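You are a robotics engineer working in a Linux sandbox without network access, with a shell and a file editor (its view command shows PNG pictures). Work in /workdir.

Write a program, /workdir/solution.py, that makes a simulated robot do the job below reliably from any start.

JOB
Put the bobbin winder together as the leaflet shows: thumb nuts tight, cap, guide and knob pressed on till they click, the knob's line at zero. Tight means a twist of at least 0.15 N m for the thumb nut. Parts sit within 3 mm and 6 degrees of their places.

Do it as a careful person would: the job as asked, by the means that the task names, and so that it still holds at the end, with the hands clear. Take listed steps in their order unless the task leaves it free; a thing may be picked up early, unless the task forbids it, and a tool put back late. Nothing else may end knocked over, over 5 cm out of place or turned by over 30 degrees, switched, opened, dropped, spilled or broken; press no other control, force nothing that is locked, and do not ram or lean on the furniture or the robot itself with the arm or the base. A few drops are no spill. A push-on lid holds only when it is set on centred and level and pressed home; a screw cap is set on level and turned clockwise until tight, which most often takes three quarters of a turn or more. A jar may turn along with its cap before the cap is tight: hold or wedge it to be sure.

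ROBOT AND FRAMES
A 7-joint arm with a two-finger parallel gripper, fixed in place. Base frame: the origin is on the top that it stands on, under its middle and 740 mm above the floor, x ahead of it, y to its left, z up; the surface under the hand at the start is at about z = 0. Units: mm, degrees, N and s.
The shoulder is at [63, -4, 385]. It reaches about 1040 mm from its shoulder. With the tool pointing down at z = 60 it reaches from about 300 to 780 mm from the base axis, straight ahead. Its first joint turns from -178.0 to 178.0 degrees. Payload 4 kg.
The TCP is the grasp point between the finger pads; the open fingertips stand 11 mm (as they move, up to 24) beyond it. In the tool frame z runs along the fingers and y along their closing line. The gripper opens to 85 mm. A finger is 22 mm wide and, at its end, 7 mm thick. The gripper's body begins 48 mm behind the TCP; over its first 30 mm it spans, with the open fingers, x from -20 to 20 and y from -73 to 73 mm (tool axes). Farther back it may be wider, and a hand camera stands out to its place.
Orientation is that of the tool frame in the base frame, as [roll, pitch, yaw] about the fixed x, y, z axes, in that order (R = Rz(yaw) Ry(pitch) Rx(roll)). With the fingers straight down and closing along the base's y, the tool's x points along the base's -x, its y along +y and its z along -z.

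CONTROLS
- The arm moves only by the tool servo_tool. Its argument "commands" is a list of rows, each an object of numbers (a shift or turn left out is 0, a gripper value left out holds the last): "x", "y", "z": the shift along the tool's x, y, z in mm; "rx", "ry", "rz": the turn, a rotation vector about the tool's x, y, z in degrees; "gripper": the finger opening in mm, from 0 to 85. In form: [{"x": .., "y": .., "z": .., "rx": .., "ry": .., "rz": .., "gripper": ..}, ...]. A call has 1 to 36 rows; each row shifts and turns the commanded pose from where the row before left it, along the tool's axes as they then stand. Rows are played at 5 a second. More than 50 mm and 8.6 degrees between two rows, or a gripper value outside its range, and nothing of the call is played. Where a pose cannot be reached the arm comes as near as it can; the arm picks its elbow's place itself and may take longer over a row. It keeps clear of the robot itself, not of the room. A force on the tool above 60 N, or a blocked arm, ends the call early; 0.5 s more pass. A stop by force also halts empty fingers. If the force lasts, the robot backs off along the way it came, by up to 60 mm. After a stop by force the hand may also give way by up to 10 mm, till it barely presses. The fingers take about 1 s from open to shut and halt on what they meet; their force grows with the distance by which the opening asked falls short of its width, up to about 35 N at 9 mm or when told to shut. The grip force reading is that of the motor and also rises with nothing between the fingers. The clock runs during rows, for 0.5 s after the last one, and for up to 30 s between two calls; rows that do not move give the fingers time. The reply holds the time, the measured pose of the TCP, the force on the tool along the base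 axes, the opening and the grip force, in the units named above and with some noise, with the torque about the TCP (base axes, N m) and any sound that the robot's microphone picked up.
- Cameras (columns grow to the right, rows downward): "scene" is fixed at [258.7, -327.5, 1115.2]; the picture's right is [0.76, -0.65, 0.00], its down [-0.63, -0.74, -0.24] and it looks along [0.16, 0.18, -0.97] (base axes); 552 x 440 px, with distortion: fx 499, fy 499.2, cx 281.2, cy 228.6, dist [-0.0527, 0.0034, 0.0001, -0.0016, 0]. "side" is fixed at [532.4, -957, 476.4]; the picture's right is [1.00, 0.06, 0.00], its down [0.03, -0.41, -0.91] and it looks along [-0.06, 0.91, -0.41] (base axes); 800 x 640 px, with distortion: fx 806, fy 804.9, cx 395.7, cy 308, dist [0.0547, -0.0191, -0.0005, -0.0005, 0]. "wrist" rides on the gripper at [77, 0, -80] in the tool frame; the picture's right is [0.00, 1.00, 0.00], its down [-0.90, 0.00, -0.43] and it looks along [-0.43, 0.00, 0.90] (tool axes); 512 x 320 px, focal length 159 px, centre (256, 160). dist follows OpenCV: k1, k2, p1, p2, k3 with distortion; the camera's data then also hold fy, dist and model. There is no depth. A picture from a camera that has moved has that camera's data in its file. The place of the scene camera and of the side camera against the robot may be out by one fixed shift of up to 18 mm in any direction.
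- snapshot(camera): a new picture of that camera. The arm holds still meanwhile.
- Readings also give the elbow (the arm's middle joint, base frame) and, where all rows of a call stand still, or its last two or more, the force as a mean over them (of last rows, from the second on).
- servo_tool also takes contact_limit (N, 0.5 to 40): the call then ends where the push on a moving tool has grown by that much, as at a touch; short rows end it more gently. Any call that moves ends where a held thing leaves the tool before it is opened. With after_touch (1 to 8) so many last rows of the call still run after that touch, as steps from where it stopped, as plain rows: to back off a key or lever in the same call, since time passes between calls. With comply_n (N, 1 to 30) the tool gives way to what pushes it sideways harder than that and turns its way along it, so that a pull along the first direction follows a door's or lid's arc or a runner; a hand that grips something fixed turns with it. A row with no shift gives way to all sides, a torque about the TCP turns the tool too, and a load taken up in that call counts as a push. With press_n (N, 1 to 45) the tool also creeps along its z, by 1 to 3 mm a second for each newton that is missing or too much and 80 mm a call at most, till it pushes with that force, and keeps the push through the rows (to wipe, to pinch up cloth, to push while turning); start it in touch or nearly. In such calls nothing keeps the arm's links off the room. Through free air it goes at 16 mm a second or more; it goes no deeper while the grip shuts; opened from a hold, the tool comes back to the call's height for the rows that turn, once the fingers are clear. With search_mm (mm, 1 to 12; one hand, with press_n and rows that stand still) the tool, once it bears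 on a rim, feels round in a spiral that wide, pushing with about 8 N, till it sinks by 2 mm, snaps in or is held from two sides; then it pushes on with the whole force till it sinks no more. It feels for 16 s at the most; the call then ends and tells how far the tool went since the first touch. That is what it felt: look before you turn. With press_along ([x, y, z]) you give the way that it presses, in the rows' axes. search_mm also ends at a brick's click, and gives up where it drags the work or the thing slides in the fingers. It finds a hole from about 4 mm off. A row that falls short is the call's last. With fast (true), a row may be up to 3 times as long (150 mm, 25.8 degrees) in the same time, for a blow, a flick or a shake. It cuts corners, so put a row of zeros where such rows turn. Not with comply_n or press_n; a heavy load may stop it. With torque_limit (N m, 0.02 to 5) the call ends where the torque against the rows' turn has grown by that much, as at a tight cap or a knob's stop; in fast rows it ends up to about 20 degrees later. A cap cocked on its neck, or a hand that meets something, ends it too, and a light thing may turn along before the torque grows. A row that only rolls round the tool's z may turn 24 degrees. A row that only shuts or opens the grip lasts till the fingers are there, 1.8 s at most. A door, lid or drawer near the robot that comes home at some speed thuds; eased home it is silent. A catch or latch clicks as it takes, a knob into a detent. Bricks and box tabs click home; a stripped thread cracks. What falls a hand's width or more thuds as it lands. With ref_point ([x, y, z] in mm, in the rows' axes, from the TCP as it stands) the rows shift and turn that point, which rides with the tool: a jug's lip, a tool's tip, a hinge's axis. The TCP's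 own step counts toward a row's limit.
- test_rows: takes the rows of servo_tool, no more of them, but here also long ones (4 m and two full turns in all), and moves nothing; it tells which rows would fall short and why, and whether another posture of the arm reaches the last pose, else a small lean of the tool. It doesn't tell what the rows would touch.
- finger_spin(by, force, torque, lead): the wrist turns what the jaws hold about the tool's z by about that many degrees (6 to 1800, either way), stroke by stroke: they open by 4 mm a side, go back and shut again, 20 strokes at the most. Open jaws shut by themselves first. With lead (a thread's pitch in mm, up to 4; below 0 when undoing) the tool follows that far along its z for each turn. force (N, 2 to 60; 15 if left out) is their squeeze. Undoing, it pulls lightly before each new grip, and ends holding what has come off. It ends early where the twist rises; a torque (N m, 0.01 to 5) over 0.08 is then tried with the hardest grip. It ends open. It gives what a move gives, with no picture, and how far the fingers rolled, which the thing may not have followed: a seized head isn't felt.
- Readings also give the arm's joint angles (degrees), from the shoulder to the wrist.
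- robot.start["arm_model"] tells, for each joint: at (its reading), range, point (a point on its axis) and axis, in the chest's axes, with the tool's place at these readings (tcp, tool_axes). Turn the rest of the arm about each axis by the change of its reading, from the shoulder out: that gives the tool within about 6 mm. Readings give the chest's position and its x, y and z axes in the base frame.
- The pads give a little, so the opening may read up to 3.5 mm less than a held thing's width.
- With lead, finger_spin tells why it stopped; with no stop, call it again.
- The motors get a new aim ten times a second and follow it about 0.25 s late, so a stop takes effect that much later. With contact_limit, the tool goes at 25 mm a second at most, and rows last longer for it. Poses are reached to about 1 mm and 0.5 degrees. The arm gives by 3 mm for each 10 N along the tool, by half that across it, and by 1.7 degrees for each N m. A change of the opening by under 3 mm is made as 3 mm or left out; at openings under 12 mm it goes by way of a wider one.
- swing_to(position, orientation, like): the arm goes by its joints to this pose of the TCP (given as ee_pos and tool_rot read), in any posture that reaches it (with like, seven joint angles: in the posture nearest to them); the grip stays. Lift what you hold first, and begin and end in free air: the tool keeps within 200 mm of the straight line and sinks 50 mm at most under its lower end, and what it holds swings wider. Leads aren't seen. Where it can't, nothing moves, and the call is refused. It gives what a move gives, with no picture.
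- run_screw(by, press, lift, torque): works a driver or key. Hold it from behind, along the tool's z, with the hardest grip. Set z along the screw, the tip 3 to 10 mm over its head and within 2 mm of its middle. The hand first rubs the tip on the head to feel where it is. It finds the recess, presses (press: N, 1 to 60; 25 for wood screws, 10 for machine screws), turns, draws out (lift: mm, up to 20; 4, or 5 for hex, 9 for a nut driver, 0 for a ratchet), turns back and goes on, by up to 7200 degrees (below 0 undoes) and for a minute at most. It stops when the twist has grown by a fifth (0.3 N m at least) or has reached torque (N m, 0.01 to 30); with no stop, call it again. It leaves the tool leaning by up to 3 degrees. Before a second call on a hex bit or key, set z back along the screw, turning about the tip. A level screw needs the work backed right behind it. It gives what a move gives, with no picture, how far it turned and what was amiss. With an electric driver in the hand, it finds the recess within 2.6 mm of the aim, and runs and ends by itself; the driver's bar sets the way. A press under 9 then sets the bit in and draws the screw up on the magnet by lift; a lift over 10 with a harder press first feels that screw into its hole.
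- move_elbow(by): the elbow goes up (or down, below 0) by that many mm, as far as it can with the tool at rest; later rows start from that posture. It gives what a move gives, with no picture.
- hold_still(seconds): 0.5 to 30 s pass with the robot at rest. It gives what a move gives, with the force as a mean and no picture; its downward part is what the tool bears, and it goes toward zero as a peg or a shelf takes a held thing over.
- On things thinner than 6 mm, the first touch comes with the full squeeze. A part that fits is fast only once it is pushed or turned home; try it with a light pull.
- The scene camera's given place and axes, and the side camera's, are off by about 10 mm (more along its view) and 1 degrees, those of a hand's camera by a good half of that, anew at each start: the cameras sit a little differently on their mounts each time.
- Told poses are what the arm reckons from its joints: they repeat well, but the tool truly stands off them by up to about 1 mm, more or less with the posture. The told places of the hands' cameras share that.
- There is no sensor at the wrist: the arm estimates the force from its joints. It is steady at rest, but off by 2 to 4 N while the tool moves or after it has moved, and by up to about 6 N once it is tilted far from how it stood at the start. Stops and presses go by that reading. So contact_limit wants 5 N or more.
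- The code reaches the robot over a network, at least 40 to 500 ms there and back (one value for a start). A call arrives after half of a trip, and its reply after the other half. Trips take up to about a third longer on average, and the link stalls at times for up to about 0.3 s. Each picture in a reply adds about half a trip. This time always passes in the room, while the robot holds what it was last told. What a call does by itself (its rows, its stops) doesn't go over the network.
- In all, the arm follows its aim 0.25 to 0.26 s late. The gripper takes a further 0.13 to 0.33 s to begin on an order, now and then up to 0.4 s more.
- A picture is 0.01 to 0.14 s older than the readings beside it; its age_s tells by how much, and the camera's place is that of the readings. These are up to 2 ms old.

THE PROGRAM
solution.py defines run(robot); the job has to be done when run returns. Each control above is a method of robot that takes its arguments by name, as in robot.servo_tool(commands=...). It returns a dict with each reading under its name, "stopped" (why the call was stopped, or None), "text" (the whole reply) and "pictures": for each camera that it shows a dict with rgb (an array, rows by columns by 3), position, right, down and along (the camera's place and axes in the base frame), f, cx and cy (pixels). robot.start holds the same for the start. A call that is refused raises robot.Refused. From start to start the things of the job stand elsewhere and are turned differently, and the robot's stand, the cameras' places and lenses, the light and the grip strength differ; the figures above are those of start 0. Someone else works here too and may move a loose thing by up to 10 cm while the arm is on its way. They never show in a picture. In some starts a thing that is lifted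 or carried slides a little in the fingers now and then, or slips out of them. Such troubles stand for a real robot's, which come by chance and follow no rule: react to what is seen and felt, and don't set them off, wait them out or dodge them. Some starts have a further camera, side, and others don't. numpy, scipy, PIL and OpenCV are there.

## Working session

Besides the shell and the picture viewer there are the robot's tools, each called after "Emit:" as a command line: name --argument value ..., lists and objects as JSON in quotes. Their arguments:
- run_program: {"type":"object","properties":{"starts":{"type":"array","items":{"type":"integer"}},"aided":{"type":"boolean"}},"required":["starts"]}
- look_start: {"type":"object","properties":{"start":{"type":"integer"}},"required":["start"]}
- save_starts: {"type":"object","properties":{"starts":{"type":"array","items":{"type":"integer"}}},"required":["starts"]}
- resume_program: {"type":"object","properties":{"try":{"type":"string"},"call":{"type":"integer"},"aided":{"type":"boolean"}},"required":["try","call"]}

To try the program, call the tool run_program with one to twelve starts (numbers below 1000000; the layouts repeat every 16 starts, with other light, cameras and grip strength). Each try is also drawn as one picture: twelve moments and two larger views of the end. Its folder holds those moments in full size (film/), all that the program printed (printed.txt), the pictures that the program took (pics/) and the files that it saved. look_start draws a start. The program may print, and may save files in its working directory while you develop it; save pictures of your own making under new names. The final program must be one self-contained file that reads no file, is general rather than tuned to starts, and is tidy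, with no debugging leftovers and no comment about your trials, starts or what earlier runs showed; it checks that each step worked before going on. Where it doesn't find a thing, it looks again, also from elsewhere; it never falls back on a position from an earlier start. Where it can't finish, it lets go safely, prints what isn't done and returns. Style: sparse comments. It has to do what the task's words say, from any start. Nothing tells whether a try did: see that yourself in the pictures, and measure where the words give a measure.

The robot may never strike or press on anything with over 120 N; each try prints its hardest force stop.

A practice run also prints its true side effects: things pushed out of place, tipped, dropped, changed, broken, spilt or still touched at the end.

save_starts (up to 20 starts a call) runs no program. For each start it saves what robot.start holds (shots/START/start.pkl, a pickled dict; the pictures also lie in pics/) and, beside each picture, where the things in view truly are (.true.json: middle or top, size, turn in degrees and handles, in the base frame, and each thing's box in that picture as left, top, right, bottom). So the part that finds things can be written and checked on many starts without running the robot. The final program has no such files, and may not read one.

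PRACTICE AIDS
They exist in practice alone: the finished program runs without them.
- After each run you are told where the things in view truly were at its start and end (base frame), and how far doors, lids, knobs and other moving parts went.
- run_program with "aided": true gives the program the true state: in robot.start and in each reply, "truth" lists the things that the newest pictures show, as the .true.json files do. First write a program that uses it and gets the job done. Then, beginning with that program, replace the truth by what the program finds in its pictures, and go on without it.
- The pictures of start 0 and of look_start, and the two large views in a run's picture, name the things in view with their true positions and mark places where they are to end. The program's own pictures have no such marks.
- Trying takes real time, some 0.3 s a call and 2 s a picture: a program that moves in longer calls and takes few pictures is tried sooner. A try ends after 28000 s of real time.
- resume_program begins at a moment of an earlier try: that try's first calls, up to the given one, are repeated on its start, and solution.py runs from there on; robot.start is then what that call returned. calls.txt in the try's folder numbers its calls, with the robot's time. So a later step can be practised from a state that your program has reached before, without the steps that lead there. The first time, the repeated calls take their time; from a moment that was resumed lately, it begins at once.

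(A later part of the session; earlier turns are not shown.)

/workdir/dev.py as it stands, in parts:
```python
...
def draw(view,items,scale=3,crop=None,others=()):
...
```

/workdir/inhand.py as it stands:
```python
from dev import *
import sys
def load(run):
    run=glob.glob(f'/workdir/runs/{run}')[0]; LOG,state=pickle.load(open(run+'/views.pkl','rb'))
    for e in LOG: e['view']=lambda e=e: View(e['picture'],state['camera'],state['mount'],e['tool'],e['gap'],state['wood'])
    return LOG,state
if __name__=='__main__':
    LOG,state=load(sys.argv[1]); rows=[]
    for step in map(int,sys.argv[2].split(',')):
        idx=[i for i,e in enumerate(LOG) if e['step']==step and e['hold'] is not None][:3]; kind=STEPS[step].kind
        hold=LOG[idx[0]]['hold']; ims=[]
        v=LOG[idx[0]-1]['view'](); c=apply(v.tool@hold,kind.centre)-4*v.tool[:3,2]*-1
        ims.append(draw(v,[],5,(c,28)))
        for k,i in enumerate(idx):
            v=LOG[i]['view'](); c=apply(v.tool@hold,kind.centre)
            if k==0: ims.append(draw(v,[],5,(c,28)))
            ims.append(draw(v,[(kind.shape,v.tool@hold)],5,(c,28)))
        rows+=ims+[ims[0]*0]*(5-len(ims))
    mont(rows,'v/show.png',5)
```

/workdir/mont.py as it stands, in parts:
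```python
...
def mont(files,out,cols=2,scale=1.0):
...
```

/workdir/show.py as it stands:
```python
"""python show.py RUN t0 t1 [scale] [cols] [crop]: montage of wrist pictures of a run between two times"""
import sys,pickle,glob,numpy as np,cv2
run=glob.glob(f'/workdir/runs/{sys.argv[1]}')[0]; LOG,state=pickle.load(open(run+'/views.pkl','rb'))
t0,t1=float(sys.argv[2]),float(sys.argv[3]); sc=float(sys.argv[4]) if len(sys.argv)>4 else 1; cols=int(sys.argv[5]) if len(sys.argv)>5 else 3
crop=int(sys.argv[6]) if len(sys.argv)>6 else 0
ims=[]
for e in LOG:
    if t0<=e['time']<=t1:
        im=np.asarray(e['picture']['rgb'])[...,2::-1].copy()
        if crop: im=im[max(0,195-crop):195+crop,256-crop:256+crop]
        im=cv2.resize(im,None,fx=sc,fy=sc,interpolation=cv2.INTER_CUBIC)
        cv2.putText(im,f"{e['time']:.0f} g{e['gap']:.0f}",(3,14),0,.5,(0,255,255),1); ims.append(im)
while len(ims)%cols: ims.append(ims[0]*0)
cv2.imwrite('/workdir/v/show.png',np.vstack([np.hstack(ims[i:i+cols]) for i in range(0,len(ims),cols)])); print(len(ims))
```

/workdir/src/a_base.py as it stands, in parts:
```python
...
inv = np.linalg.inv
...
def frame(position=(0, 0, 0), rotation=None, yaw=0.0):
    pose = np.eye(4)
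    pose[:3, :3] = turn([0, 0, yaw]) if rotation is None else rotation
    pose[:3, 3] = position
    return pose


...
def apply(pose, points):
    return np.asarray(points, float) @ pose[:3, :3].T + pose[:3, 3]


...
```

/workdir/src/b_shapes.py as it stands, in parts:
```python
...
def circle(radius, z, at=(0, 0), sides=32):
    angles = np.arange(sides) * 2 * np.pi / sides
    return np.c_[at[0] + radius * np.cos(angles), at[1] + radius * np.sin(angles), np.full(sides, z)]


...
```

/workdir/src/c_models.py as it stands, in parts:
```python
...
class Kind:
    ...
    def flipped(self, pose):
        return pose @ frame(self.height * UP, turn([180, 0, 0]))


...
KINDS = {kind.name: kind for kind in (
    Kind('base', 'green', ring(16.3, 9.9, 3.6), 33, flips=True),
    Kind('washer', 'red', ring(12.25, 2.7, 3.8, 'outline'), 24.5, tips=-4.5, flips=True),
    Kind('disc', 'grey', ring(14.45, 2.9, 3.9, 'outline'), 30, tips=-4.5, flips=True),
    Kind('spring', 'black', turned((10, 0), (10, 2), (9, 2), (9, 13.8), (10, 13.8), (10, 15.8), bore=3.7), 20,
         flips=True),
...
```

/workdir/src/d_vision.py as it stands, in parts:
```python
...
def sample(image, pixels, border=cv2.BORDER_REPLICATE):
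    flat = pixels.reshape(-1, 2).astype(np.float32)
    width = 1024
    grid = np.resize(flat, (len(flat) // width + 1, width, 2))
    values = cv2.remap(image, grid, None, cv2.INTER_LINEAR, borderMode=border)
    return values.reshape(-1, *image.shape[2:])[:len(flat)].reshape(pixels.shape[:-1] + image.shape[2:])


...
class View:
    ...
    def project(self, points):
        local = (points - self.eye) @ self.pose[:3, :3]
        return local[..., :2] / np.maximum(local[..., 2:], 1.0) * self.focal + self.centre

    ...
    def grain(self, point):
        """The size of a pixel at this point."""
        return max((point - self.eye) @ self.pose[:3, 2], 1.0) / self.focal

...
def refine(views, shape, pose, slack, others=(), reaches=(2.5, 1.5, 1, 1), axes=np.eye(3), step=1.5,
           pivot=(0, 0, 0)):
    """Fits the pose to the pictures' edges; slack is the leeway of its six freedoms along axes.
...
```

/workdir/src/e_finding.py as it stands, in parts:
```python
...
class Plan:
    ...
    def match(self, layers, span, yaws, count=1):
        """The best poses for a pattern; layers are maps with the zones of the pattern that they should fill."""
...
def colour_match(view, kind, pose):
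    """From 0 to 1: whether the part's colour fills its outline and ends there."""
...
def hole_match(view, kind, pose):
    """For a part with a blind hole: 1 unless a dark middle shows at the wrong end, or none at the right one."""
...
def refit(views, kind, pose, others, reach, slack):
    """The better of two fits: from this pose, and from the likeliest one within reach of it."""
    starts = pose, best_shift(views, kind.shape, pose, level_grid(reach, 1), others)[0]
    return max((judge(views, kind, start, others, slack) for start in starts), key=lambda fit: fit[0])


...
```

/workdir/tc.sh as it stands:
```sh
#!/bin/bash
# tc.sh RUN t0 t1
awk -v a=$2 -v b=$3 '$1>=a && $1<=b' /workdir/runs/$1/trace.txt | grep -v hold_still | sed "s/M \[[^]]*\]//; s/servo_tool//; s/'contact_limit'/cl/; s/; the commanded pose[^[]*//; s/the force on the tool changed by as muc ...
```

```bash
cd /workdir; awk '/^nut t 433/{k=1} /^collar/{k=0} k' runs/046_start159/log.txt | cut -c1-260; ./tc.sh 046_start159 484 700 220; for r in 042_start143 036_start127 028_start111; do grep "^nut\|spun" runs/$r/log.txt | cut -c1-200 | head -8; done
```

```text
nut t 433.2 nothing [ 379. -527.   10.] lean 0.0 tilt -20.0 cost 0.4 
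   review {'nut': 0.84, 'holder': 0.3} [ 379.1 -526.7    9.6]
   near 0.77 [-0.2 -0.3 -0. ] 0.5 
   measure 0.72 [-0.2 -0.  -0.1 -0.1] | 0.82 [-0.   0.  -0.1 -3.2]  
   measure 0.62 [-0.2  0.  -0.2 -0.1] | 0.68 [-0.1  0.  -0.3 -1.1]  
   track 20 0 0.79 [-0.2 -0.1  0.4] 0.09
   measure 0.66 [-0.2  0.  -0.2 -0.1] | 0.69 [-0.1  0.1 -0.3 -1.4]  
   track 20 0 0.78 [ 0.2 -0.1  0.6] -0.01
   enter 0.0 BLOCKED -5.9 off [-0.3  0.4] F [0.2, 0.6, 1.5]
   track 20 0 0.85 [-0.   0.   0.5] -0.11
   on pin 0.35 [-0.   0.  -0.1] | 0.75 [-0.1  0.3  6.6] 5.0 False 
   on pin 0.36 [ 0.   0.3 -1.1] | 0.77 [-0.2 -0.4  5.7] 3.0 False 
   tick [-0.2 -0.4  5.7] 0.0
nut t 484.0 pin [ 146. -208.  107.] lean 3.0 tilt 2.0 cost 2.8 
   review {'nut': 0.83} [ 145.9 -207.7  107.5]
   near 0.72 [-0.1  0.3  0.4] 98.7 
   spun None [ 146.3 -208.2  125.2] ['fingers rolled: 310.0']
   spun the wrist has no room to roll [ 146.3 -208.2  125.2] ['fingers rolled: 0.0']
   track 20 0 0.8 [1.  0.1 0.5] 0.07
   on pin 0.44 [-0.2  0.1  2.2] | 0.89 [ 0.7 -0.1  5.5] 2.0 False 
   on pin 0.39 [ 0.2  0.4 -1.7] | 0.77 [ 0.8 -0.1  5.3] 4.0 False 
   tick [ 0.8 -0.1  5.3] 0.2
nut t 581.9 pin [ 146. -208.  107.] lean 4.0 tilt -2.0 cost 2.8 
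   review {'nut': 0.72} [ 146.2 -208.1  107. ]
   near 0.78 [-0.1 -0.2 -0. ] 97.8 
   spun None [ 146.3 -208.5  123.8] ['fingers rolled: 567.0']
   spun the wrist has no room to roll [ 146.3 -208.5  123.9] ['fingers rolled: 0.0']
   track 20 0 0.88 [-0.7 -0.6  0.1] -0.04
   on pin 0.68 [0.  0.3 2.1] | 0.86 [-0.  -0.2  7.5] 9.0 False 
   on pin 0.34 [ 0.1 -0.  -0.7] | 0.76 [ 0.2 -0.4  3.9] 1.0 False 
   tick [ 0.2 -0.4  3.9] 0.5
nut t 686.0 pin [ 146. -208.  105.] lean 1.0 tilt 2.0 cost 4.4 
   review {'nut': 0.85} [ 145.8 -207.6  105.2]
   near 0.79 [-0.   0.4  0.2] 96.2 
   spun None [ 146.1 -208.4  122.7] ['fingers rolled: 310.0']
   spun the wrist has no room to roll [ 146.1 -208.3  122.8] ['fingers rolled: 0.0']
   track 20 0 0.82 [0.4 0.1 0.3] 0.04
   on pin 0.8 [ 0.3 -0.1  2.7] | 0.88 [ 1.3 -0.5  4.2] 2.0 False 
   on pin 0.75 [ 0.6 -0.3  2.6] | 0.77 [ 0.6 -0.6  2.7] 2.0 False 
   tick [ 0.6 -0.3  2.6] 0.5
nut t 798.7 pin [ 146. -208.  104.] lean 0.0 tilt -4.0 cost 2.7 
   review {'nut': 0.78} [ 145.7 -207.3  104.1]
   near 0.75 [ 0.2 -0.5  0.3] 95.2 
   spun None [ 146.1 -208.8  122.8] ['fingers rolled: 377.0']
   spun the arm has no room for the strokes [ 146.1 -208.7  122.9] ['fingers rolled: 2.0']
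   track 20 0 0.85 [-0.  -0.   0.1] 0.07
   on pin 0.81 [0.  0.1 1.6] | 0.84 [-0.3 -0.2  2.8] 0.0 False 
   on pin 0.75 [ 0.4 -0.1  1.9] | 0.76 [ 0.5 -0.4  2. ] 2.0 False 
   tick [ 0.4 -0.1  1.9] 0.4
nut t 931.2 pin [ 146. -208.  103.] lean 0.0 tilt -4.0 cost 3.2 
   review {'nut': 0.86} [ 146.2 -207.8  103.2]
   near 0.82 [ 0.  -0.3  0.3] 94.4 
   spun the arm has no room for the strokes [ 147.2 -208.1  121.5] ['fingers rolled: 260.0']
   track 20 0 0.85 [-0.2 -0.1  0.4] -0.11
   on pin 0.77 [ 0.  -0.   1.1] | 0.81 [-0.2 -0.2  1.7] 1.0 False 
   on pin 0.73 [ 0.5 -0.2  0.9] | 0.75 [ 0.6 -0.6  0.9] 3.0 False 
   tick [ 0.5 -0.2  0.9] 0.5
nut t 1012.0 pin [ 146. -208.  103.] lean 0.0 tilt 4.0 cost 3.9 
   review {'nut': 0.84} [ 145.7 -208.1  102.6]
   near 0.79 [0.2 0.5 0.4] 93.9 
   spun the twist at the wrist rose to the torque asked for [ 145.5 -208.4  121. ] ['fingers rolled: 404.0']
   track 20 0 0.8 [-0.   0.7  0.1] 0.06
   on pin 0.78 [ 0.2 -0.2  0.2] | 0.8 [0.4 0.1 0.6] 1.0 True 
   tick [ 0.2 -0.2  0.2] 0.5
   tick [ 0.2 -0.2  0.2] 0.5
485.3  1 {} [129.8, -216.7, 191.0] F [3.1, 2.1, 1.7]  gap 39.6 0.0  
490.3 swing_to 0 {} [123.9, -150.1, 190.3] F [1.9, -0.6, -0.2]  gap 39.6 0.0  [-107, 25, -27, 138, 0, 39, 62]
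495.1 swing_to 0 {} [148.3, -210.7, 200.4] F [-0.5, 0.9, 0.7]  gap 39.6 0.1  [-114, 26, -60, 138, 40, 37, 142]
500.1  15 {cl: 8} [146.2, -208.1, 129.4] F [-0.7, -0.9, 2.3]  gap 39.6 0.0  
502.4  3 {cl: 8} [145.8, -208.2, 125.9] F [-0.8, 0.3, 2.0]  gap 39.6 0.1  
503.8  1 {} [145.9, -208.1, 126.0] F [-0.4, 0.4, 2.5]  gap 24.4 34.7  
564.1 finger_spin 0 {'by': 900, 'force': 15, 'torque': 0.25, 'lead': 1.0} [146.3, -208.2, 125.2] F [0.3, -0.4, 2.1]  gap 37.2 0.0 None ['fingers rolled: 310.0', 'strokes: 3'] 
565.6 finger_spin 0 {'by': 900, 'force': 15, 'torque': 0.25, 'lead': 1.0} [146.3, -208.2, 125.2] F [0.4, -0.3, 2.2]  gap 24.4 34.9 the wrist has no room to roll ['fingers rolled: 0.0', 'strokes: 0'] 
566.7  1 {} [146.3, -208.2, 125.2] F [0.2, -0.3, 2.0]  gap 39.2 0.1  
567.5  5 {} [146.4, -208.2, 125.2] F [0.1, -0.2, 1.8]  gap 39.2 0.0 None ['out of reach, approached as far as the arm can: row 1 (row 1: joint 4 at its end (1 is at the shoulder); short by 9.0 mm and 0.0 degrees)'] 
572.9 swing_to 0 {} [138.0, -224.0, 190.1] F [1.3, -1.6, 0.6]  gap 39.2 0.0  [-88, 30, 2, 124, -19, 52, -15]
576.2 swing_to 0 {} [160.8, -217.8, 189.3] F [-1.6, 1.3, 1.0]  gap 39.2 0.0  [-56, 33, 0, 119, 9, 56, 9]
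579.4 swing_to 0 {} [162.5, -199.3, 189.9] F [-0.1, 0.7, 2.6]  gap 39.2 0.1  [-32, 26, 0, 136, 35, 41, 21]
582.7  1 {} [162.3, -199.4, 189.7] F [0.1, 0.7, 2.6]  gap 39.2 0.0  
585.2 swing_to 0 {} [148.9, -191.6, 178.7] F [-1.0, -0.5, 0.9]  gap 39.2 0.0  [-71, 25, -28, 138, 36, 38, -6]
587.8 swing_to 0 {} [148.0, -210.9, 200.0] F [2.3, 1.7, 0.1]  gap 39.2 0.1  [-111, 25, -57, 139, 37, 35, -35]
592.5  15 {cl: 8} [146.8, -208.0, 129.3] F [0.2, -0.1, 2.5]  gap 39.2 0.0  
594.8  3 {cl: 8} [146.5, -209.2, 125.2] F [1.4, 0.7, 2.2]  gap 39.2 0.1  
596.2  1 {} [146.4, -209.3, 125.3] F [1.2, -0.5, 2.6]  gap 24.8 35.3  
660.7 finger_spin 0 {'by': 900, 'force': 15, 'torque': 0.25, 'lead': 1.0} [146.3, -208.5, 123.8] F [0.8, 1.4, -1.3]  gap 37.2 0.0 None ['fingers rolled: 567.0', 'strokes: 7'] 
662.1 finger_spin 0 {'by': 900, 'force': 15, 'torque': 0.25, 'lead': 1.0} [146.3, -208.5, 123.9] F [1.0, 1.1, -1.2]  gap 24.4 34.5 the wrist has no room to roll ['fingers rolled: 0.0', 'strokes: 0'] 
663.3  1 {} [146.3, -208.5, 123.8] F [1.1, 1.0, -1.5]  gap 39.2 0.0  
664.9  5 {} [146.6, -212.0, 198.9] F [0.2, 0.3, 0.9]  gap 39.2 0.1  
671.9 swing_to 0 {} [128.7, -199.5, 177.2] F [0.7, -0.1, 0.3]  gap 39.2 0.0  [-59, 25, 36, 140, -39, 40, -97]
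676.5 swing_to 0 {} [130.1, -214.6, 191.1] F [0.4, 1.1, 0.5]  gap 39.2 0.1  [-103, 25, 2, 138, -38, 41, -21]
680.2 swing_to 0 {} [151.3, -224.3, 190.9] F [0.2, -1.1, 1.6]  gap 39.2 0.0  [-74, 33, -2, 117, -3, 58, -6]
683.6 swing_to 0 {} [165.0, -204.9, 191.7] F [-0.6, 1.6, 1.8]  gap 39.2 0.1  [-39, 28, 0, 129, 24, 48, 20]
686.8  1 {} [165.0, -205.1, 191.6] F [-0.4, 1.6, 1.7]  gap 39.2 0.0  
690.4 swing_to 0 {} [147.8, -198.6, 179.9] F [0.0, 0.7, 1.3]  gap 39.2 0.1  [-76, 27, -28, 134, 31, 41, 75]
693.8 swing_to 0 {} [146.6, -210.9, 198.5] F [1.1, -0.2, 0.5]  gap 39.2 0.1  [-114, 26, -59, 139, 39, 36, 128]
698.6  15 {cl: 8} [146.0, -208.2, 127.2] F [-0.3, -0.7, 2.6]  gap 39.2 0.1  
nut t 540.0 nothing [ 379. -527.    9.] lean 0.0 tilt -20.0 cost 0.4 
nut t 602.6 pin [ 146. -208.  106.] lean 2.0 tilt -2.0 cost 2.7 
   spun the arm has no room for the strokes [ 145.8 -211.1  125.8] ['fingers rolled: 208.0']
nut t 694.6 pin [ 146. -208.  106.] lean 2.0 tilt 2.0 cost 2.8 
   spun None [ 147.3 -209.1  123.7] ['fingers rolled: 310.0']
   spun the wrist has no room to roll [ 147.3 -209.1  123.8] ['fingers rolled: 0.0']
nut t 807.2 pin [ 146. -208.  105.] lean 0.0 tilt -2.0 cost 4.4 
   spun None [ 146.4 -209.1  122.7] ['fingers rolled: 487.0']
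nut t 453.4 nothing [ 380. -528.    9.] lean 0.0 tilt -20.0 cost 0.4 
nut t 509.5 pin [ 147. -208.  106.] lean 4.0 tilt 2.0 cost 2.8 
   spun None [ 146.2 -208.9  124.6] ['fingers rolled: 310.0']
   spun the wrist has no room to roll [ 146.3 -208.9  124.7] ['fingers rolled: 0.0']
nut t 614.5 pin [ 146. -208.  105.] lean 0.0 tilt -2.0 cost 2.8 
   spun None [ 145.4 -210.2  124. ] ['fingers rolled: 569.0']
   spun the wrist has no room to roll [ 145.4 -210.2  124. ] ['fingers rolled: 0.0']
nut t 731.9 pin [ 146. -208.  104.] lean 0.0 tilt 2.0 cost 4.4 
nut t 462.3 nothing [ 379. -528.    9.] lean 0.0 tilt -20.0 cost 0.4 
nut t 504.4 pin [ 147. -209.  108.] lean 7.0 tilt 2.0 cost 2.7 
   spun None [ 146.1 -208.   125.4] ['fingers rolled: 310.0']
   spun the wrist has no room to roll [ 146.1 -207.9  125.4] ['fingers rolled: 0.0']
nut t 595.8 pin [ 146. -207.  106.] lean 6.0 tilt 2.0 cost 4.4 
   spun None [ 146.3 -208.4  123.5] ['fingers rolled: 310.0']
   spun the wrist has no room to roll [ 146.3 -208.4  123.5] ['fingers rolled: 0.0']
nut t 699.6 pin [ 147. -208.  105.] lean 0.0 tilt -2.0 cost 2.8 
```

```bash
cd /workdir; awk '/^washer t 304/{k=1} /^disc/{k=0} k' runs/046_start153/log.txt | cut -c1-200; ./tc.sh 046_start153 304 395 160; python show.py 046_start153 318 392 3 5 50
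```

```text
washer t 304.1 rack [372. 180.  25.] lean 0.0 tilt -10.0 cost 0.2 
   track 6 0 0.62 [-0.8 -0.6  0.4] 0.17
   review {'washer': 0.69} [372.6 180.3  25.3]
   near 0.85 [-0.1 -0.6  0. ] 24.0 
   measure 0.84 [-0.4  0.3 -0.3  0.1] | 0.85 [-0.1  0.2 -0.6  1.3]  
   measure 0.8 [-1.5  0.2 -1.1 -0.1] | 0.82 [-0.5  0.2 -2.6  0. ]  
   track 20 0 0.81 [0.1 0.  0.4] -0.05
   measure 0.82 [-1.5  0.2 -1.1 -0.1] | 0.81 [-0.4  0.1 -2.5  0.1]  
   track 20 0 0.79 [ 0.  -0.   0.1] -0.02
   enter 0.0  -5.8 off [-0.1  0.2] F [-1.8, 2.3, 0.7]
   measure 0.27 [ 0.5 -0.   0.4  0. ] | 0.71 [-0.7  0.1 -4.2 -2.2] SLID 
   down 100.6 want 69.7 [ 1.   1.6 36.6] 0.71
   track 20 0 0.83 [-0.4 -0.1  0. ] 0.04
   on pin 0.02 [-0.1 -0.1  1.1] | 0.04 [0.1 0.1 2.4] 37.0 False 
   on pin 0.04 [0.2 0.1 1.6] | 0.06 [-0.4  0.4 25.6] 47.0 False 
washer t 391.5 rack [288. 265.  25.] lean 0.0 tilt -10.0 cost 0.2 
   track 6 0 0.62 [0.7 0.5 0.3] -0.14
   review {'washer': 0.7} [289.1 266.1  25.3]
   near 0.75 [-0.  -0.1  0.2] 24.1 
   measure 0.75 [-0.3  0.2 -0.2  0.1] | 0.91 [-0.1  0.1 -0.5  2.8]  
   measure 0.67 [-0.   0.2 -0.   0.1] | 0.9 [-0.1  0.2 -0.3  2.9]  
   track 20 0 0.81 [ 0.3 -0.2  0.1] 0.01
   measure 0.65 [-0.   0.1 -0.   0.1] | 0.88 [-0.1  0.2 -0.3  2.4]  
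   track 20 0 0.8 [ 0.1 -0.1  0.4] -0.06
   enter 0.0  -6.9 off [ 0.1 -0.2] F [-1.5, 0.8, 0.7]
   measure 0.75 [-0.   0.1  0.   0.1] | 0.8 [-0.   0.2 -0.   1.1]  
   down 68.6 want 68.6 [-0.  -0.   4.6] 0.75
   track 20 0 0.83 [-0.3  0.1  0.1] 0.06
   on pin 0.61 [-0.  -0.4  1.3] | 0.66 [ 0.4 -0.3  2.5] 2.0 True 
   tick [-0.  -0.4  1.3] 0.2
   tick [-0.  -0.4  1.3] 0.2
305.6  1 {} [410.8, -74.3, 154.4] F [-2.3, 0.6, -1.3]  gap 39.4 0.1  
308.7 swing_to 0 {} [386.5, 188.0, 119.0] F [-0.2, 0.3, 1.2]  gap 39.4 0.0  [29, 42, -1, 110, 1, 39, -1]
315.0  15 {cl: 8} [376.6, 182.4, 49.3] F [-2.1, 2.3, 1.8]  gap 39.4 0.0  
318.9  3 {cl: 8} [375.3, 181.7, 44.9] F [-0.4, 1.4, 1.6]  gap 39.4 0.1  
320.7  1 {} [375.4, 181.7, 45.1] F [-0.4, 1.4, 1.6]  gap 24.2 38.4  
322.4  3 {cl: 15} [376.0, 181.1, 55.7] F [-1.6, 0.6, -0.6]  gap 24.2 38.9  
324.6  6 {} [386.8, 187.9, 129.8] F [-1.0, 0.5, -0.6]  gap 24.2 39.2  
328.8 swing_to 0 {} [387.0, 188.3, 199.5] F [-0.7, 0.7, 0.2]  gap 24.2 38.4  [28, 32, -2, 106, 1, 51, -1]
331.9 swing_to 0 {} [397.3, -70.0, 150.5] F [-0.5, 2.7, 0.1]  gap 24.2 39.4  [-12, 35, 0, 115, -1, 40, -1]
336.1  4 {cl: 8} [398.7, -70.8, 132.3] F [-1.2, 0.1, 0.8]  gap 24.2 38.5  
340.1  3 {cl: 8} [399.0, -71.0, 127.4] F [-1.7, 0.3, 1.4]  gap 24.2 38.6  
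342.6  7 {cl: 6} [398.6, -70.5, 118.1] F [-1.8, 2.3, 0.7]  gap 24.2 38.4  
344.2  7 {cl: 10} [398.8, -70.8, 117.6] F [-1.3, 1.5, 0.7]  gap 24.2 38.9 row 3: FORCE; the commanded pos [] 
361.8  5 {'press_n': 10, , 'search_mm': 2} [398.2, -71.0, 117.3] F [-3.7, -2.0, 9.6]  gap 24.2 38.8 None ['the tool went since the first touch: [-0.5, -0.2, 0.0
363.4  29 {cl: 6} [399.0, -69.8, 117.6] F [-1.2, 1.4, 1.9]  gap 24.2 38.9 row 3: FORCE; the commanded pos [] 
367.4  1 {} [399.0, -70.0, 117.5] F [-1.3, 1.3, 0.6]  gap 35.5 0.1  
369.4  5 {} [411.5, -73.4, 192.2] F [-1.3, 1.7, 0.3]  gap 35.5 0.2  
375.8 swing_to 0 {} [407.6, -96.9, 179.8] F [-1.2, 0.8, -0.1]  gap 35.5 0.1  [-28, 42, 0, 100, -16, 64, -22]
381.2 swing_to 0 {} [424.6, -62.4, 179.3] F [-2.5, 2.1, 0.8]  gap 35.5 0.0  [-2, 44, 0, 94, 11, 68, 15]
386.8 swing_to 0 {} [393.6, -39.5, 179.6] F [-1.0, 1.2, 0.9]  gap 35.5 0.0  [17, 31, -2, 128, 52, 38, 35]
393.4  1 {} [393.6, -39.4, 179.8] F [-0.7, 0.9, 1.0]  gap 39.8 0.0  
10
```

View /workdir/v/show.png

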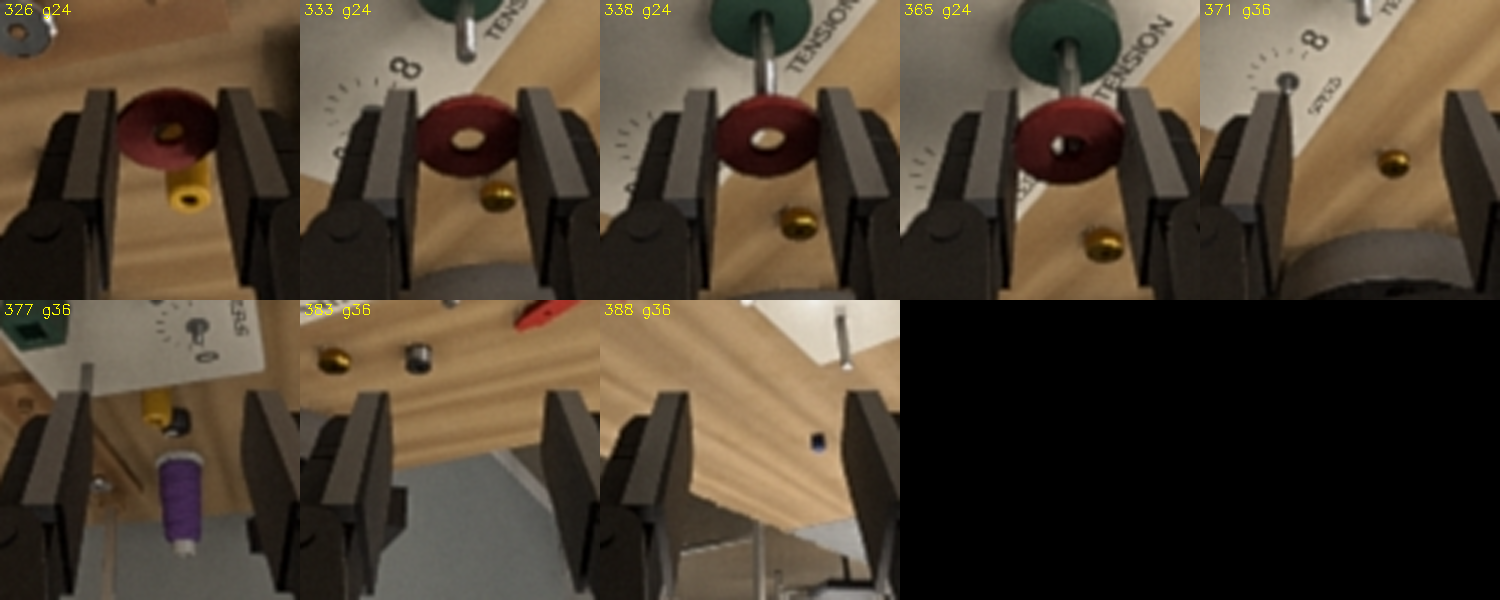

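```bash
cd /workdir; awk '/^guide t 1174/{k=1} /^knob/{k=0} k' runs/046_start161/log.txt | cut -c1-170; ./tc.sh 046_start161 1195 1290 160; python show.py 046_start161 1188 1290 3 5 50
```

```text
guide t 1174.1 nothing [ 746. -385.    7.] lean 90.0 tilt -45.0 cost 0.4 
   review {'spring': 0.2, 'collar': 0.22, 'bobbin': 0.25, 'guide': 0.39, 'knob': 0.11} [ 745.4 -384.     7.4]
   near 0.71 [ 0.1 -0.1 -0.2] 7.2 
   measure 0.8 [-0.4 -0.3 -0.3 -0. ] | 0.89 [ 0.5 -0.5  0.5  6.2]  
   measure 0.35 [-0.3 -0.  -0.2  0. ] | 0.7 [-3.2 -0.1 -2.3  4.4] SLID 
   track 20 0 0.82 [ 0.   0.3 -0.7] 0.08
   measure 0.83 [ 0.3 -0.   0.2  0.1] | 0.84 [0.2 0.  0.2 0.5]  
   track 20 0 0.82 [-0.1 -0.1 -0.6] -0.01
   enter 0.0 BLOCKED 2.9 off [-0.6  0.3] F [2.6, -1.1, -0.4]
   felt -0.7 off [-1.8  5.9] None ['chest position: [-0.1, -0.0, 384.8]', 'chest axes: [[1.0, 0.0, 0.0001], [0.0, 1.0, 0.0], [-0.0001, 0.0, 1.0]]']
   measure 0.68 [1.1 0.1 0.8 0.1] | 0.69 [1.1 0.  0.9 0. ]  
   track 20 0 0.82 [-0.  -0.  -0.7] 0.01
   enter 0.0 BLOCKED -0.5 off [-0.3 -0.5] F [1.3, -1.0, 0.7]
   felt -4.6 off [1.7 1.8] None ['chest position: [-0.1, -0.0, 384.8]', 'chest axes: [[1.0, 0.0, 0.0001], [0.0, 1.0, 0.0], [-0.0001, 0.0, 1.0]]']
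   press 20 False 59.5
   press 30 False 51.0
   press 40 False 51.0
   track 20 0 0.83 [ 0.6 -0.  -0.5] -0.05
   on pin 0.22 [-0.2 -0.1  0.2] | 0.57 [-0.4 -0.5  0.5] 15.0 False 
   on pin 0.19 [-0.1 -0.1  1.5] | 0.19 [-0.2 -0.8  6.1] 15.0 False 
   track 20 0 0.76 [-0.3  0.4  0.3] -0.03
   on pin 0.04 [-0.1  0.3  0.6] | 0.18 [0.1 0.  9.8] 8.0 False 
   hint guide 0.57 [493.  -7.  62.]
   settled 0.63 (array([492.,  -6.,  62.]), np.float64(90.0))  3
guide t 1549.5 nothing [492.  -6.  62.] lean 90.0 tilt -45.0 cost 0.4 
   review {'guide': 0.47} [490.2  -6.3  61.6]
   near 0.73 [ 1.8 -0.6  0.4] 62.0 
   measure 0.7 [ 0.2 -0.2  0.2 -0. ] | 0.84 [ 1.2 -0.4  1.2  7.1]  
   measure 0.67 [ 0.3 -0.2  0.2 -0. ] | 0.79 [ 1.3 -0.2  0.9  6.5]  
   track 20 0 0.81 [-0.2 -0.5 -0.7] 0.04
   measure 0.51 [ 0.2 -0.2  0.1 -0. ] | 0.71 [ 1.3 -0.3  0.9  6.7]  
   track 20 0 0.82 [ 0.3  0.1 -0.7] -0.03
   enter 0.0  -5.8 off [0.1 0.1] F [0.9, -1.3, -1.3]
   press 20 True 55.8
   track 20 0 0.82 [ 0.1 -0.3 -0.6] 0.03
   on pin 0.56 [-0.2  0.1 -0.1] | 0.64 [ 0.   0.1 -0.3] 2.0 True 
   tick [-0.2  0.1 -0.1] 0.2
   tick [-0.2  0.1 -0.1] 0.2
1200.7 swing_to 0 {} [725.8, -317.3, 200.3] F [1.1, -0.4, -0.7]  gap 14.7 21.9  [-34, 57, -18, 103, -18, -45, -83]
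1204.0 swing_to 0 {} [671.9, -207.8, 234.7] F [0.1, -1.0, -1.4]  gap 14.7 21.6  [-37, 46, -10, 118, 29, -45, -38]
1208.1 swing_to 0 {} [508.7, -78.0, 215.8] F [2.1, -1.2, -1.9]  gap 14.7 22.1  [-38, 36, 0, 133, 75, -46, 6]
1209.5 swing_to 0 {} [464.4, -41.7, 117.6] F [0.4, -0.6, -1.3]  gap 14.7 21.7  [-38, 51, 0, 133, 75, -45, 6]
1212.3  4 {cl: 8} [467.1, -38.8, 102.5] F [1.5, -0.6, -2.3]  gap 14.7 21.4  
1214.8  3 {cl: 8} [467.2, -39.7, 97.5] F [1.6, -0.6, -1.5]  gap 14.7 22.1  
1216.1  7 {cl: 6} [467.1, -40.1, 96.7] F [2.6, -1.1, -0.4]  gap 14.7 22.3 row 4: FORCE; the commanded pos [] 
1233.3  5 {'press_n': 8, , 'search_mm': 4} [463.3, -44.7, 92.9] F [4.6, -5.1, 7.2]  gap 14.7 21.8 None ['the tool went since the first touch: [-3.7, -4.7, -3.6]
1234.5  3 {} [460.3, -42.0, 99.2] F [1.5, -0.6, -2.3]  gap 14.7 21.6  
1235.5  2 {cl: 8} [466.9, -39.2, 102.7] F [2.2, -1.3, -0.6]  gap 14.7 21.5  
1238.2  4 {cl: 8} [465.7, -39.8, 96.6] F [0.1, -0.7, -0.8]  gap 14.7 21.1  
1240.0  6 {cl: 6} [466.6, -40.0, 93.1] F [1.3, -1.0, 0.7]  gap 14.7 22.3 row 6: FORCE; the commanded pos [] 
1257.1  5 {'press_n': 8, , 'search_mm': 4} [463.0, -39.4, 89.0] F [-0.6, -4.1, 6.3]  gap 14.7 22.1 None ['the tool went since the first touch: [-3.5, 0.6, -3.9]
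1260.7  15 {'press_n': 20, } [463.8, -38.5, 88.0] F [-2.6, -3.6, 18.8]  gap 14.7 22.0  
1264.3  15 {'press_n': 30, } [465.3, -36.9, 79.4] F [-1.5, -1.7, 30.5]  gap 14.5 21.8  
1267.9  15 {'press_n': 40, } [465.2, -36.9, 79.3] F [-4.2, -2.4, 41.8]  gap 14.5 21.7  
1269.3  4 {} [464.9, -37.0, 79.4] F [-3.2, -2.4, 33.3]  gap 14.5 21.8  
1271.0  1 {} [464.4, -36.7, 79.2] F [1.1, -0.9, -1.7]  gap 26.5 0.1  
1272.5  5 {} [424.4, -68.7, 121.5] F [1.6, 1.1, -1.4]  gap 26.5 0.0  
1277.7 swing_to 0 {} [401.8, -42.2, 116.8] F [2.2, -1.1, -0.8]  gap 26.5 0.0  [-17, 35, -2, 135, 94, -8, 12]
1280.1 swing_to 0 {} [520.3, -12.6, 244.6] F [1.3, -0.1, -1.1]  gap 26.5 0.1  [12, 23, -1, 133, 111, 24, 18]
1281.5 swing_to 0 {} [469.3, -24.4, 133.1] F [2.6, 0.1, -0.7]  gap 26.5 0.1  [13, 38, 0, 133, 112, 24, 18]
1285.8 swing_to 0 {} [521.1, -91.5, 155.3] F [0.3, -1.3, -0.2]  gap 26.5 0.0  [12, 44, -1, 114, 68, 42, 25]
1288.8 swing_to 0 {} [483.8, -21.9, 133.4] F [0.7, -1.3, 0.6]  gap 26.5 0.1  [12, 49, 0, 94, 24, 59, 32]
10
```

View /workdir/v/show.png

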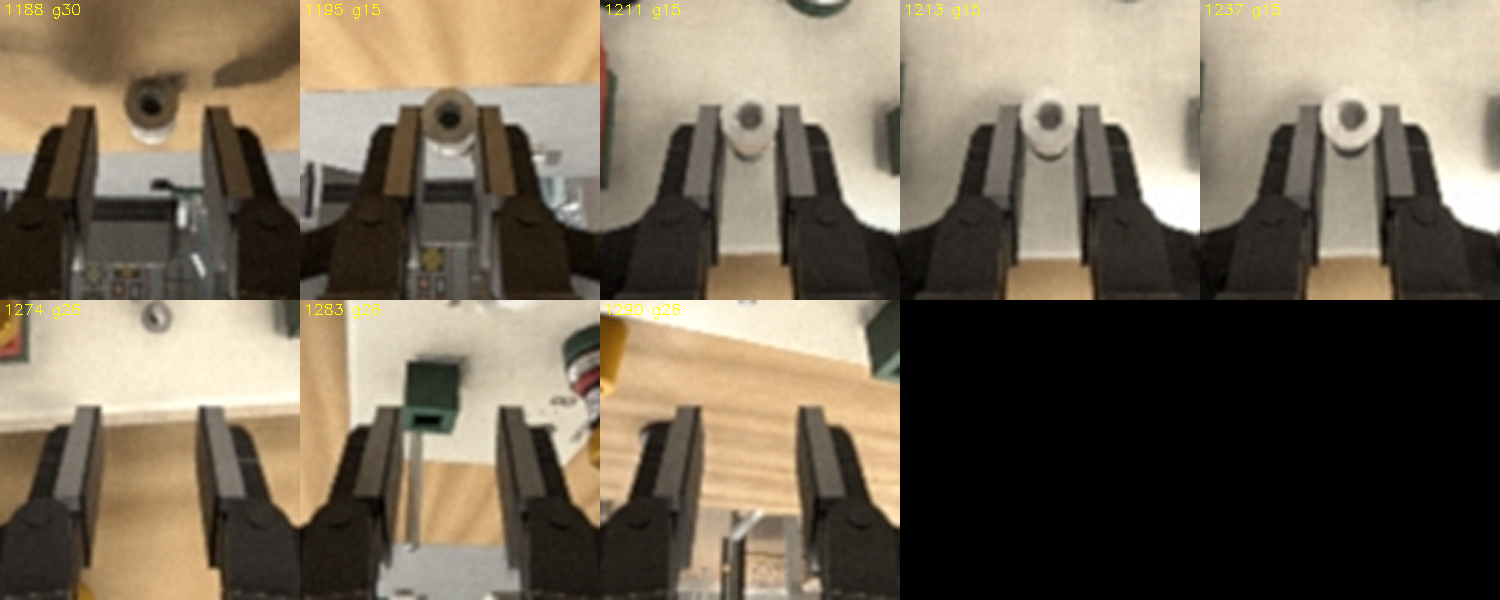

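```bash
cd /workdir; cat > t57.py <<'E'
from inhand import *
LOG,state=load('046_start161'); kind=KINDS['guide']; ims=[]
for t0,t1 in ((1174,1212),(1549,1590)):
    E=[e for e in LOG if t0<e['time']<t1]
    held=[e for e in E if e['hold'] is not None][0]; i=[k for k,e in enumerate(LOG) if e is held][0]
    v=LOG[i-1]['view'](); pose=v.tool@frame([0,0,4])@held['hold']
    V=[LOG[i-2]['view'](),v]
    for name,p in (('as is',pose),('flipped',kind.flipped(pose))):
        s,q=refit(V,kind,p,[],4,(2,2,.6,0,0,4))
        print(name,round(s,2),[(round(colour_match(w,kind,q),2),hole_match(w,kind,q),round(w.grain(q[:3,3]),2),round(refine([w],kind.shape,q,(.3,.3,0,0,0,0))[1],2)) for w in V])
        for w in V:
            eye=apply(inv(q),w.eye); end=np.clip(eye[2],0,kind.height)
            print('   end',end,[sample(w.light,w.project(apply(q,circle(r,end)))).round() for r in (1,.35*kind.width)])
    c=apply(pose,kind.centre)
    ims+=[draw(w,[],8,(c,18)) for w in V]+[draw(V[1],[(kind.shape,pose)],8,(c,18))]
    for e in [e for e in E if e['hold'] is not None][:2]:
        w=e['view'](); ims.append(draw(w,[],8,(apply(w.tool@e['hold'],kind.centre),18)))
mont(ims,'v/show.png',5)
E
OMP_NUM_THREADS=1 python t57.py
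```

```text
as is 0.29 [(np.float64(1.0), 0.6, np.float64(1.34), np.float64(0.65)), (np.float64(0.46), 0.6, np.float64(0.95), np.float64(0.68))]
   end 27.2 [array([60., 60., 59., 57., 55., 53., 51., 50., 48., 46., 44., 43., 41., 41., 41., 41., 41., 41., 42., 43., 45., 46., 48., 49., 50., 51., 52., 52., 54., 56., 58., 59.], dtype=float32), array([ 86.,  85.,  84.,  80.,  87.,  88.,  91.,  91.,  92.,  93.,  91.,  92.,  92.,  93.,  95.,  94.,  99., 103., 106., 103.,  98.,  96.,  92.,  93.,  92.,  90.,  87.,  82.,  80.,  80.,  84.,  87.],
      dtype=float32)]
   end 27.2 [array([44., 42., 39., 37., 34., 31., 28., 25., 23., 21., 19., 17., 16., 15., 15., 14., 14., 15., 16., 17., 18., 21., 27., 32., 35., 39., 41., 43., 44., 45., 45., 45.], dtype=float32), array([43., 42., 46., 51., 56., 60., 65., 69., 72., 72., 73., 72., 71., 72., 74., 75., 75., 76., 74., 76., 78., 77., 75., 74., 74., 73., 71., 68., 61., 54., 51., 45.], dtype=float32)]
flipped 0.27 [(np.float64(0.62), 1.0, np.float64(1.18), np.float64(0.66)), (np.float64(0.27), 1.0, np.float64(0.79), np.float64(0.63))]
   end 0.0 [array([48., 47., 47., 46., 46., 46., 45., 45., 45., 45., 44., 43., 42., 40., 38., 38., 38., 37., 37., 37., 37., 39., 40., 41., 42., 43., 44., 45., 45., 46., 47., 48.], dtype=float32), array([ 74.,  75.,  74.,  71.,  76.,  83.,  86.,  89.,  91.,  93.,  97., 104., 108., 114., 113., 120., 121., 119., 112., 112., 108., 104.,  98.,  94.,  95.,  92.,  90.,  88.,  84.,  79.,  77.,  75.],
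      dtype=float32)]
   end 0.0 [array([28., 29., 30., 30., 30., 28., 26., 24., 21., 19., 17., 15., 14., 13., 13., 13., 13., 14., 14., 15., 15., 16., 17., 17., 18., 19., 21., 22., 23., 25., 26., 27.], dtype=float32), array([43., 47., 52., 56., 64., 70., 72., 74., 74., 75., 76., 78., 76., 74., 74., 77., 75., 73., 73., 72., 70., 72., 73., 72., 71., 71., 67., 62., 58., 55., 51., 45.], dtype=float32)]
as is 0.5 [(1.0, 1.0, np.float64(1.35), np.float64(0.33)), (1.0, 1.0, np.float64(0.96), np.float64(0.62))]
   end 27.2 [array([146., 148., 150., 154., 157., 160., 162., 165., 167., 169., 170., 172., 173., 173., 173., 172., 172., 171., 170., 168., 166., 163., 160., 157., 154., 152., 149., 147., 146., 145., 145., 145.],
      dtype=float32), array([115., 122., 133., 145., 154., 168., 178., 186., 193., 198., 201., 204., 209., 219., 230., 235., 233., 229., 224., 216., 207., 198., 186., 184., 189., 181., 147., 121., 103.,  94.,  94., 105.],
      dtype=float32)]
   end 27.2 [array([115., 116., 119., 120., 123., 125., 127., 129., 130., 132., 133., 134., 135., 136., 137., 137., 136., 134., 131., 128., 126., 123., 121., 119., 116., 114., 113., 112., 111., 111., 113., 113.],
      dtype=float32), array([ 83.,  86.,  91.,  96., 103., 113., 123., 130., 138., 140., 145., 153., 159., 170., 177., 167., 161., 163., 181., 185., 168., 141., 131., 132., 127., 120., 112., 100.,  86.,  71.,  70.,  79.],
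      dtype=float32)]
flipped 0.28 [(1.0, 0.6, np.float64(1.19), np.float64(0.33)), (1.0, 0.6, np.float64(0.79), np.float64(0.56))]
   end 0.0 [array([149., 148., 148., 149., 149., 151., 153., 155., 158., 161., 164., 168., 170., 173., 174., 176., 176., 177., 176., 176., 175., 173., 172., 170., 168., 166., 163., 160., 157., 154., 153., 151.],
      dtype=float32), array([108.,  99.,  93.,  97., 114., 136., 171., 200., 202., 186., 191., 201., 211., 222., 229., 231., 233., 236., 237., 227., 214., 206., 202., 198., 193., 186., 177., 165., 153., 138., 128., 117.],
      dtype=float32)]
   end 0.0 [array([115., 113., 112., 111., 112., 112., 113., 114., 116., 118., 120., 123., 127., 131., 134., 137., 139., 141., 141., 141., 139., 138., 135., 133., 132., 130., 128., 126., 123., 121., 119., 117.],
      dtype=float32), array([ 84.,  77.,  71.,  80.,  95., 110., 119., 127., 141., 155., 138., 146., 165., 182., 177., 161., 159., 163., 174., 177., 165., 156., 149., 145., 141., 135., 129., 117., 107., 100.,  93.,  88.],
      dtype=float32)]
```

View /workdir/v/show.png

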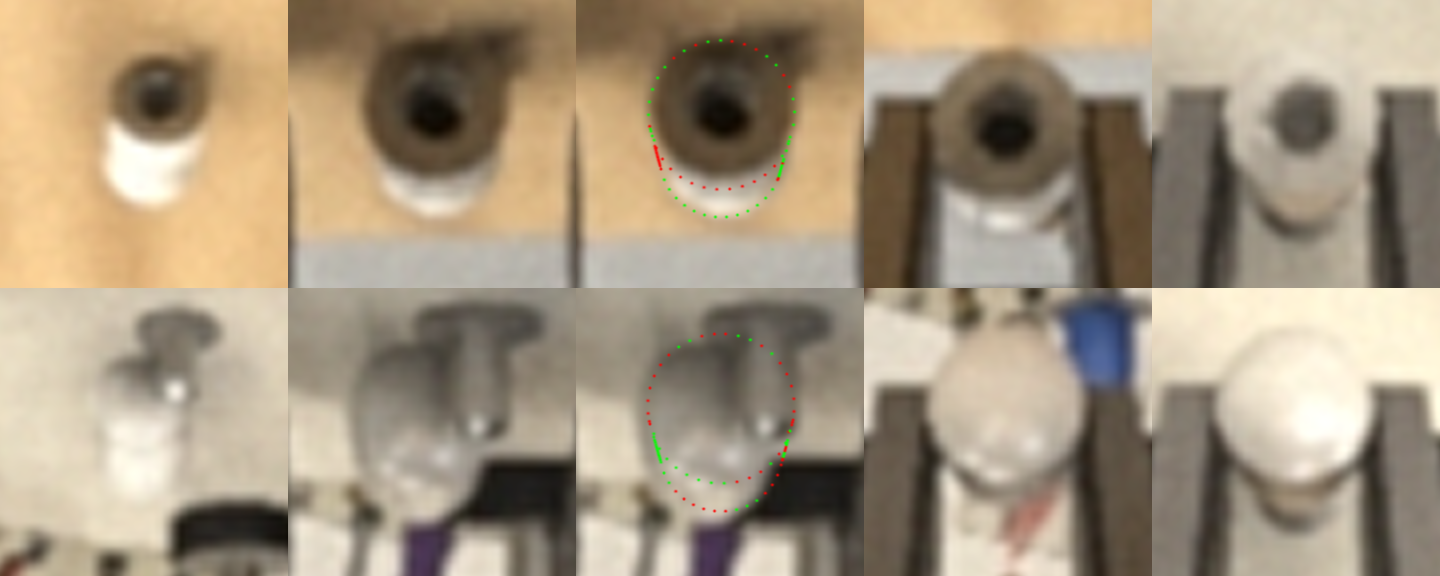

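```bash
cd /workdir; python - <<'E'
import glob,re
for f in sorted(glob.glob('runs/03[56]_*/log.txt')+glob.glob('runs/04[126]_*/log.txt')+glob.glob('runs/02[78]_*/log.txt')):
    L=open(f).read().splitlines(); cur=''
    for i,l in enumerate(L):
        if not l.startswith(' '): cur=' '.join(l.split()[:4])
        m=re.match(r'   down (\S+) want (\S+) \[\s*(\S+)\s+(\S+)\s+(\S+)\s*\] (\S+)',l)
        if m:
            h,w,x,y,z,q=map(float,m.groups())
            if not(z>-2.5 and h<w+2.5 and (x*x+y*y)**.5<3 and q>.35): print(f[5:17],cur,l,'|',[k[:70] for k in L[i+1:i+5] if 'on pin' in k][-1:])
        if re.match(r'   press \d+ False',l): print(f[5:17],cur,l)
E
awk '/^guide t 1890/{k=1} /^knob/{k=0} k' runs/046_start159/log.txt | cut -c1-170
```

```text
027_start102 knob t 1694.7 nothing    press 20 False 57.2
027_start103 bobbin t 920.4 pin    down 69.3 want 64 [-2.   4.1  5.3] 0.55 | ['   on pin 0.7 [ 0.3 -0.2 -0.3] | 0.7 [ 0.3 -0.2 -0.3] 0.0 False ']
027_start106 disc t 657.9 nothing    down 98.0 want 71.2 [ 1.6  5.8 28. ] 0.3 | ['   on pin 0.76 [ 0.5  0.5 -0.8] | 0.79 [ 0.7  0.6 -0.8] 1.0 False ']
027_start107 holder t 1484.8 pin    down 71.9 want 63 [-2.1 -1.3  8.9] 0.74 | ['   on pin 0.82 [ 0.1 -0.9 -0.1] | 0.79 [ 0.6 -0.9  0.8] 1.0 False ']
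028_start115 guide t 1093.9 nothing    press 20 False 55.5
028_start115 knob t 1140.3 nothing    press 20 False 57.1
035_start117 bobbin t 811.4 pin    down 70.2 want 64 [-1.3  2.5  6.2] 0.43 | ['   on pin 0.81 [ 0.8  0.3 -0.3] | 0.81 [ 1.   0.2 -0.3] 1.0 False ']
035_start123 collar t 801.5 nothing    down 70.9 want 53.9 [ 0.1  0.2 16.9] 0.68 | ['   on pin 0.74 [-0.3  0.2 -1.7] | 0.71 [-0.3 -0.1 -1.3] 5.0 False ']
036_start127 holder t 1928.9 nothing    down 60.2 want 62.7 [ 1.3 -2.2 -2.8] 0.68 | ['   on pin 0.68 [-0.5 -0.2 -0.8] | 0.72 [-0.3  0.4 -1.3] 2.0 False ']
036_start131 mast t 1497.7 nothing    down 56.7 want 53.9 [ 0.4 -0.3  2.7] 0.63 | ['   on pin 0.57 [-0.3  0.1 -0.5] | 0.61 [ 0.1  0.4 18.1] 0.0 False ']
041_start134 knob t 1837.9 nothing    press 20 False 57.1
041_start136 disc t 272.4 rack    down 66.6 want 74.9 [-0.8  0.5 -3.4] 0.49 | ['   on pin 0.91 [-0.2  0.1 -1.2] | 0.96 [-0.2  0.1 -1.2] 1.0 False ']
041_start137 guide t 1124.3 nothing    press 20 False 58.7
041_start137 guide t 1124.3 nothing    press 30 False 50.7
041_start137 guide t 1124.3 nothing    press 40 False 50.7
042_start140 knob t 1398.3 nothing    press 20 False 60.3
042_start140 knob t 1398.3 nothing    press 30 False 60.2
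042_start140 knob t 1398.3 nothing    press 40 False 60.1
042_start149 guide t 1176.6 nothing    press 20 False 52.3
046_start153 washer t 304.1 rack    down 100.6 want 69.7 [ 1.   1.6 36.6] 0.71 | ['   on pin 0.04 [0.2 0.1 1.6] | 0.06 [-0.4  0.4 25.6] 47.0 False ']
046_start154 mast t 1728.4 rack    down 51.4 want 54.0 [ 0.4 -0.5 -2.6] 0.62 | ['   on pin 0.71 [ 0.2  0.2 -0.7] | 0.71 [-0.1  0.5 -0.7] 0.0 False ']
046_start159 guide t 1890.8 nothing    press 20 False 55.4
046_start159 guide t 1890.8 nothing    press 30 False 52.3
046_start159 guide t 1890.8 nothing    press 40 False 52.2
046_start161 guide t 1174.1 nothing    press 20 False 59.5
046_start161 guide t 1174.1 nothing    press 30 False 51.0
046_start161 guide t 1174.1 nothing    press 40 False 51.0
046_start161 holder t 1783.9 nothing    down 59.2 want 63.8 [ 3.2  1.5 -3.8] 0.63 | ['   on pin 0.68 [-0.1  0.3 -1. ] | 0.7 [-0.4  1.3 -1. ] 2.0 False ']
guide t 1890.8 nothing [ 211. -449.    8.] lean 90.0 tilt 45.0 cost 0.7 
   review {'guide': 0.78} [ 211.7 -448.6    7.6]
   near 0.8 [ 0.3 -0.2  0. ] 7.7 
   measure 0.91 [0.1 0.1 0.1 0. ] | 0.91 [0.1 0.1 0.1 0. ]  
   measure 0.95 [0.1 0.1 0.1 0. ] | 0.87 [ 1.5 -0.1  1.5  0. ]  
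   track 20 0 0.63 [-1.2  0.3  0.5] -0.13
   measure 0.86 [0.1 0.1 0.1 0. ] | 0.86 [0.1 0.1 0.1 0. ]  
   track 20 0 0.67 [-0.1  0.2  0.5] 0.14
   enter 0.0 BLOCKED -2.0 off [ 0.3 -0. ] F [0.3, -0.9, 2.0]
   felt -10.0 off [-0.4  0.6] None ['chest position: [0.2, -0.0, 384.7]', 'chest axes: [[1.0, 0.0, 0.0], [0.0, 1.0, -0.0001], [0.0, 0.0001, 1.0]]']
   press 20 False 55.4
   press 30 False 52.3
   press 40 False 52.2
   track 20 0 0.76 [ 0.1 -0.2  0.7] 0.05
   on pin 0.91 [-0.2 -0.1  1.5] | 0.85 [-0.  -0.2  1.4] 4.0 False 
   on pin 0.6 [ 0.2 -0.   1. ] | 0.6 [ 0.2 -0.2  1. ] 1.0 False 
   tick [ 0.2 -0.   1. ] 0.2
guide t 1980.8 pin [ 118. -277.   64.] lean 0.0 tilt -10.0 cost 0.4 
   review {'guide': 0.7} [ 118.2 -276.9   64. ]
   near 0.72 [ 0.2 -0.3  0.2] 56.9 
   measure 0.74 [-0.2  0.  -0.2 -0. ] | 0.85 [-0.1  0.1 -0.6 -1.8]  
   track 20 0 0.68 [0.  0.1 0.4] -0.07
   press 20 True 55.7
   track 20 0 0.84 [-0.1  0.2  0.2] 0.04
   on pin 0.65 [0.1 0.  0. ] | 0.69 [0.2 0.1 1.4] 1.0 True 
   tick [0.1 0.  0. ] 0.2
   tick [0.1 0.  0. ] 0.2
```

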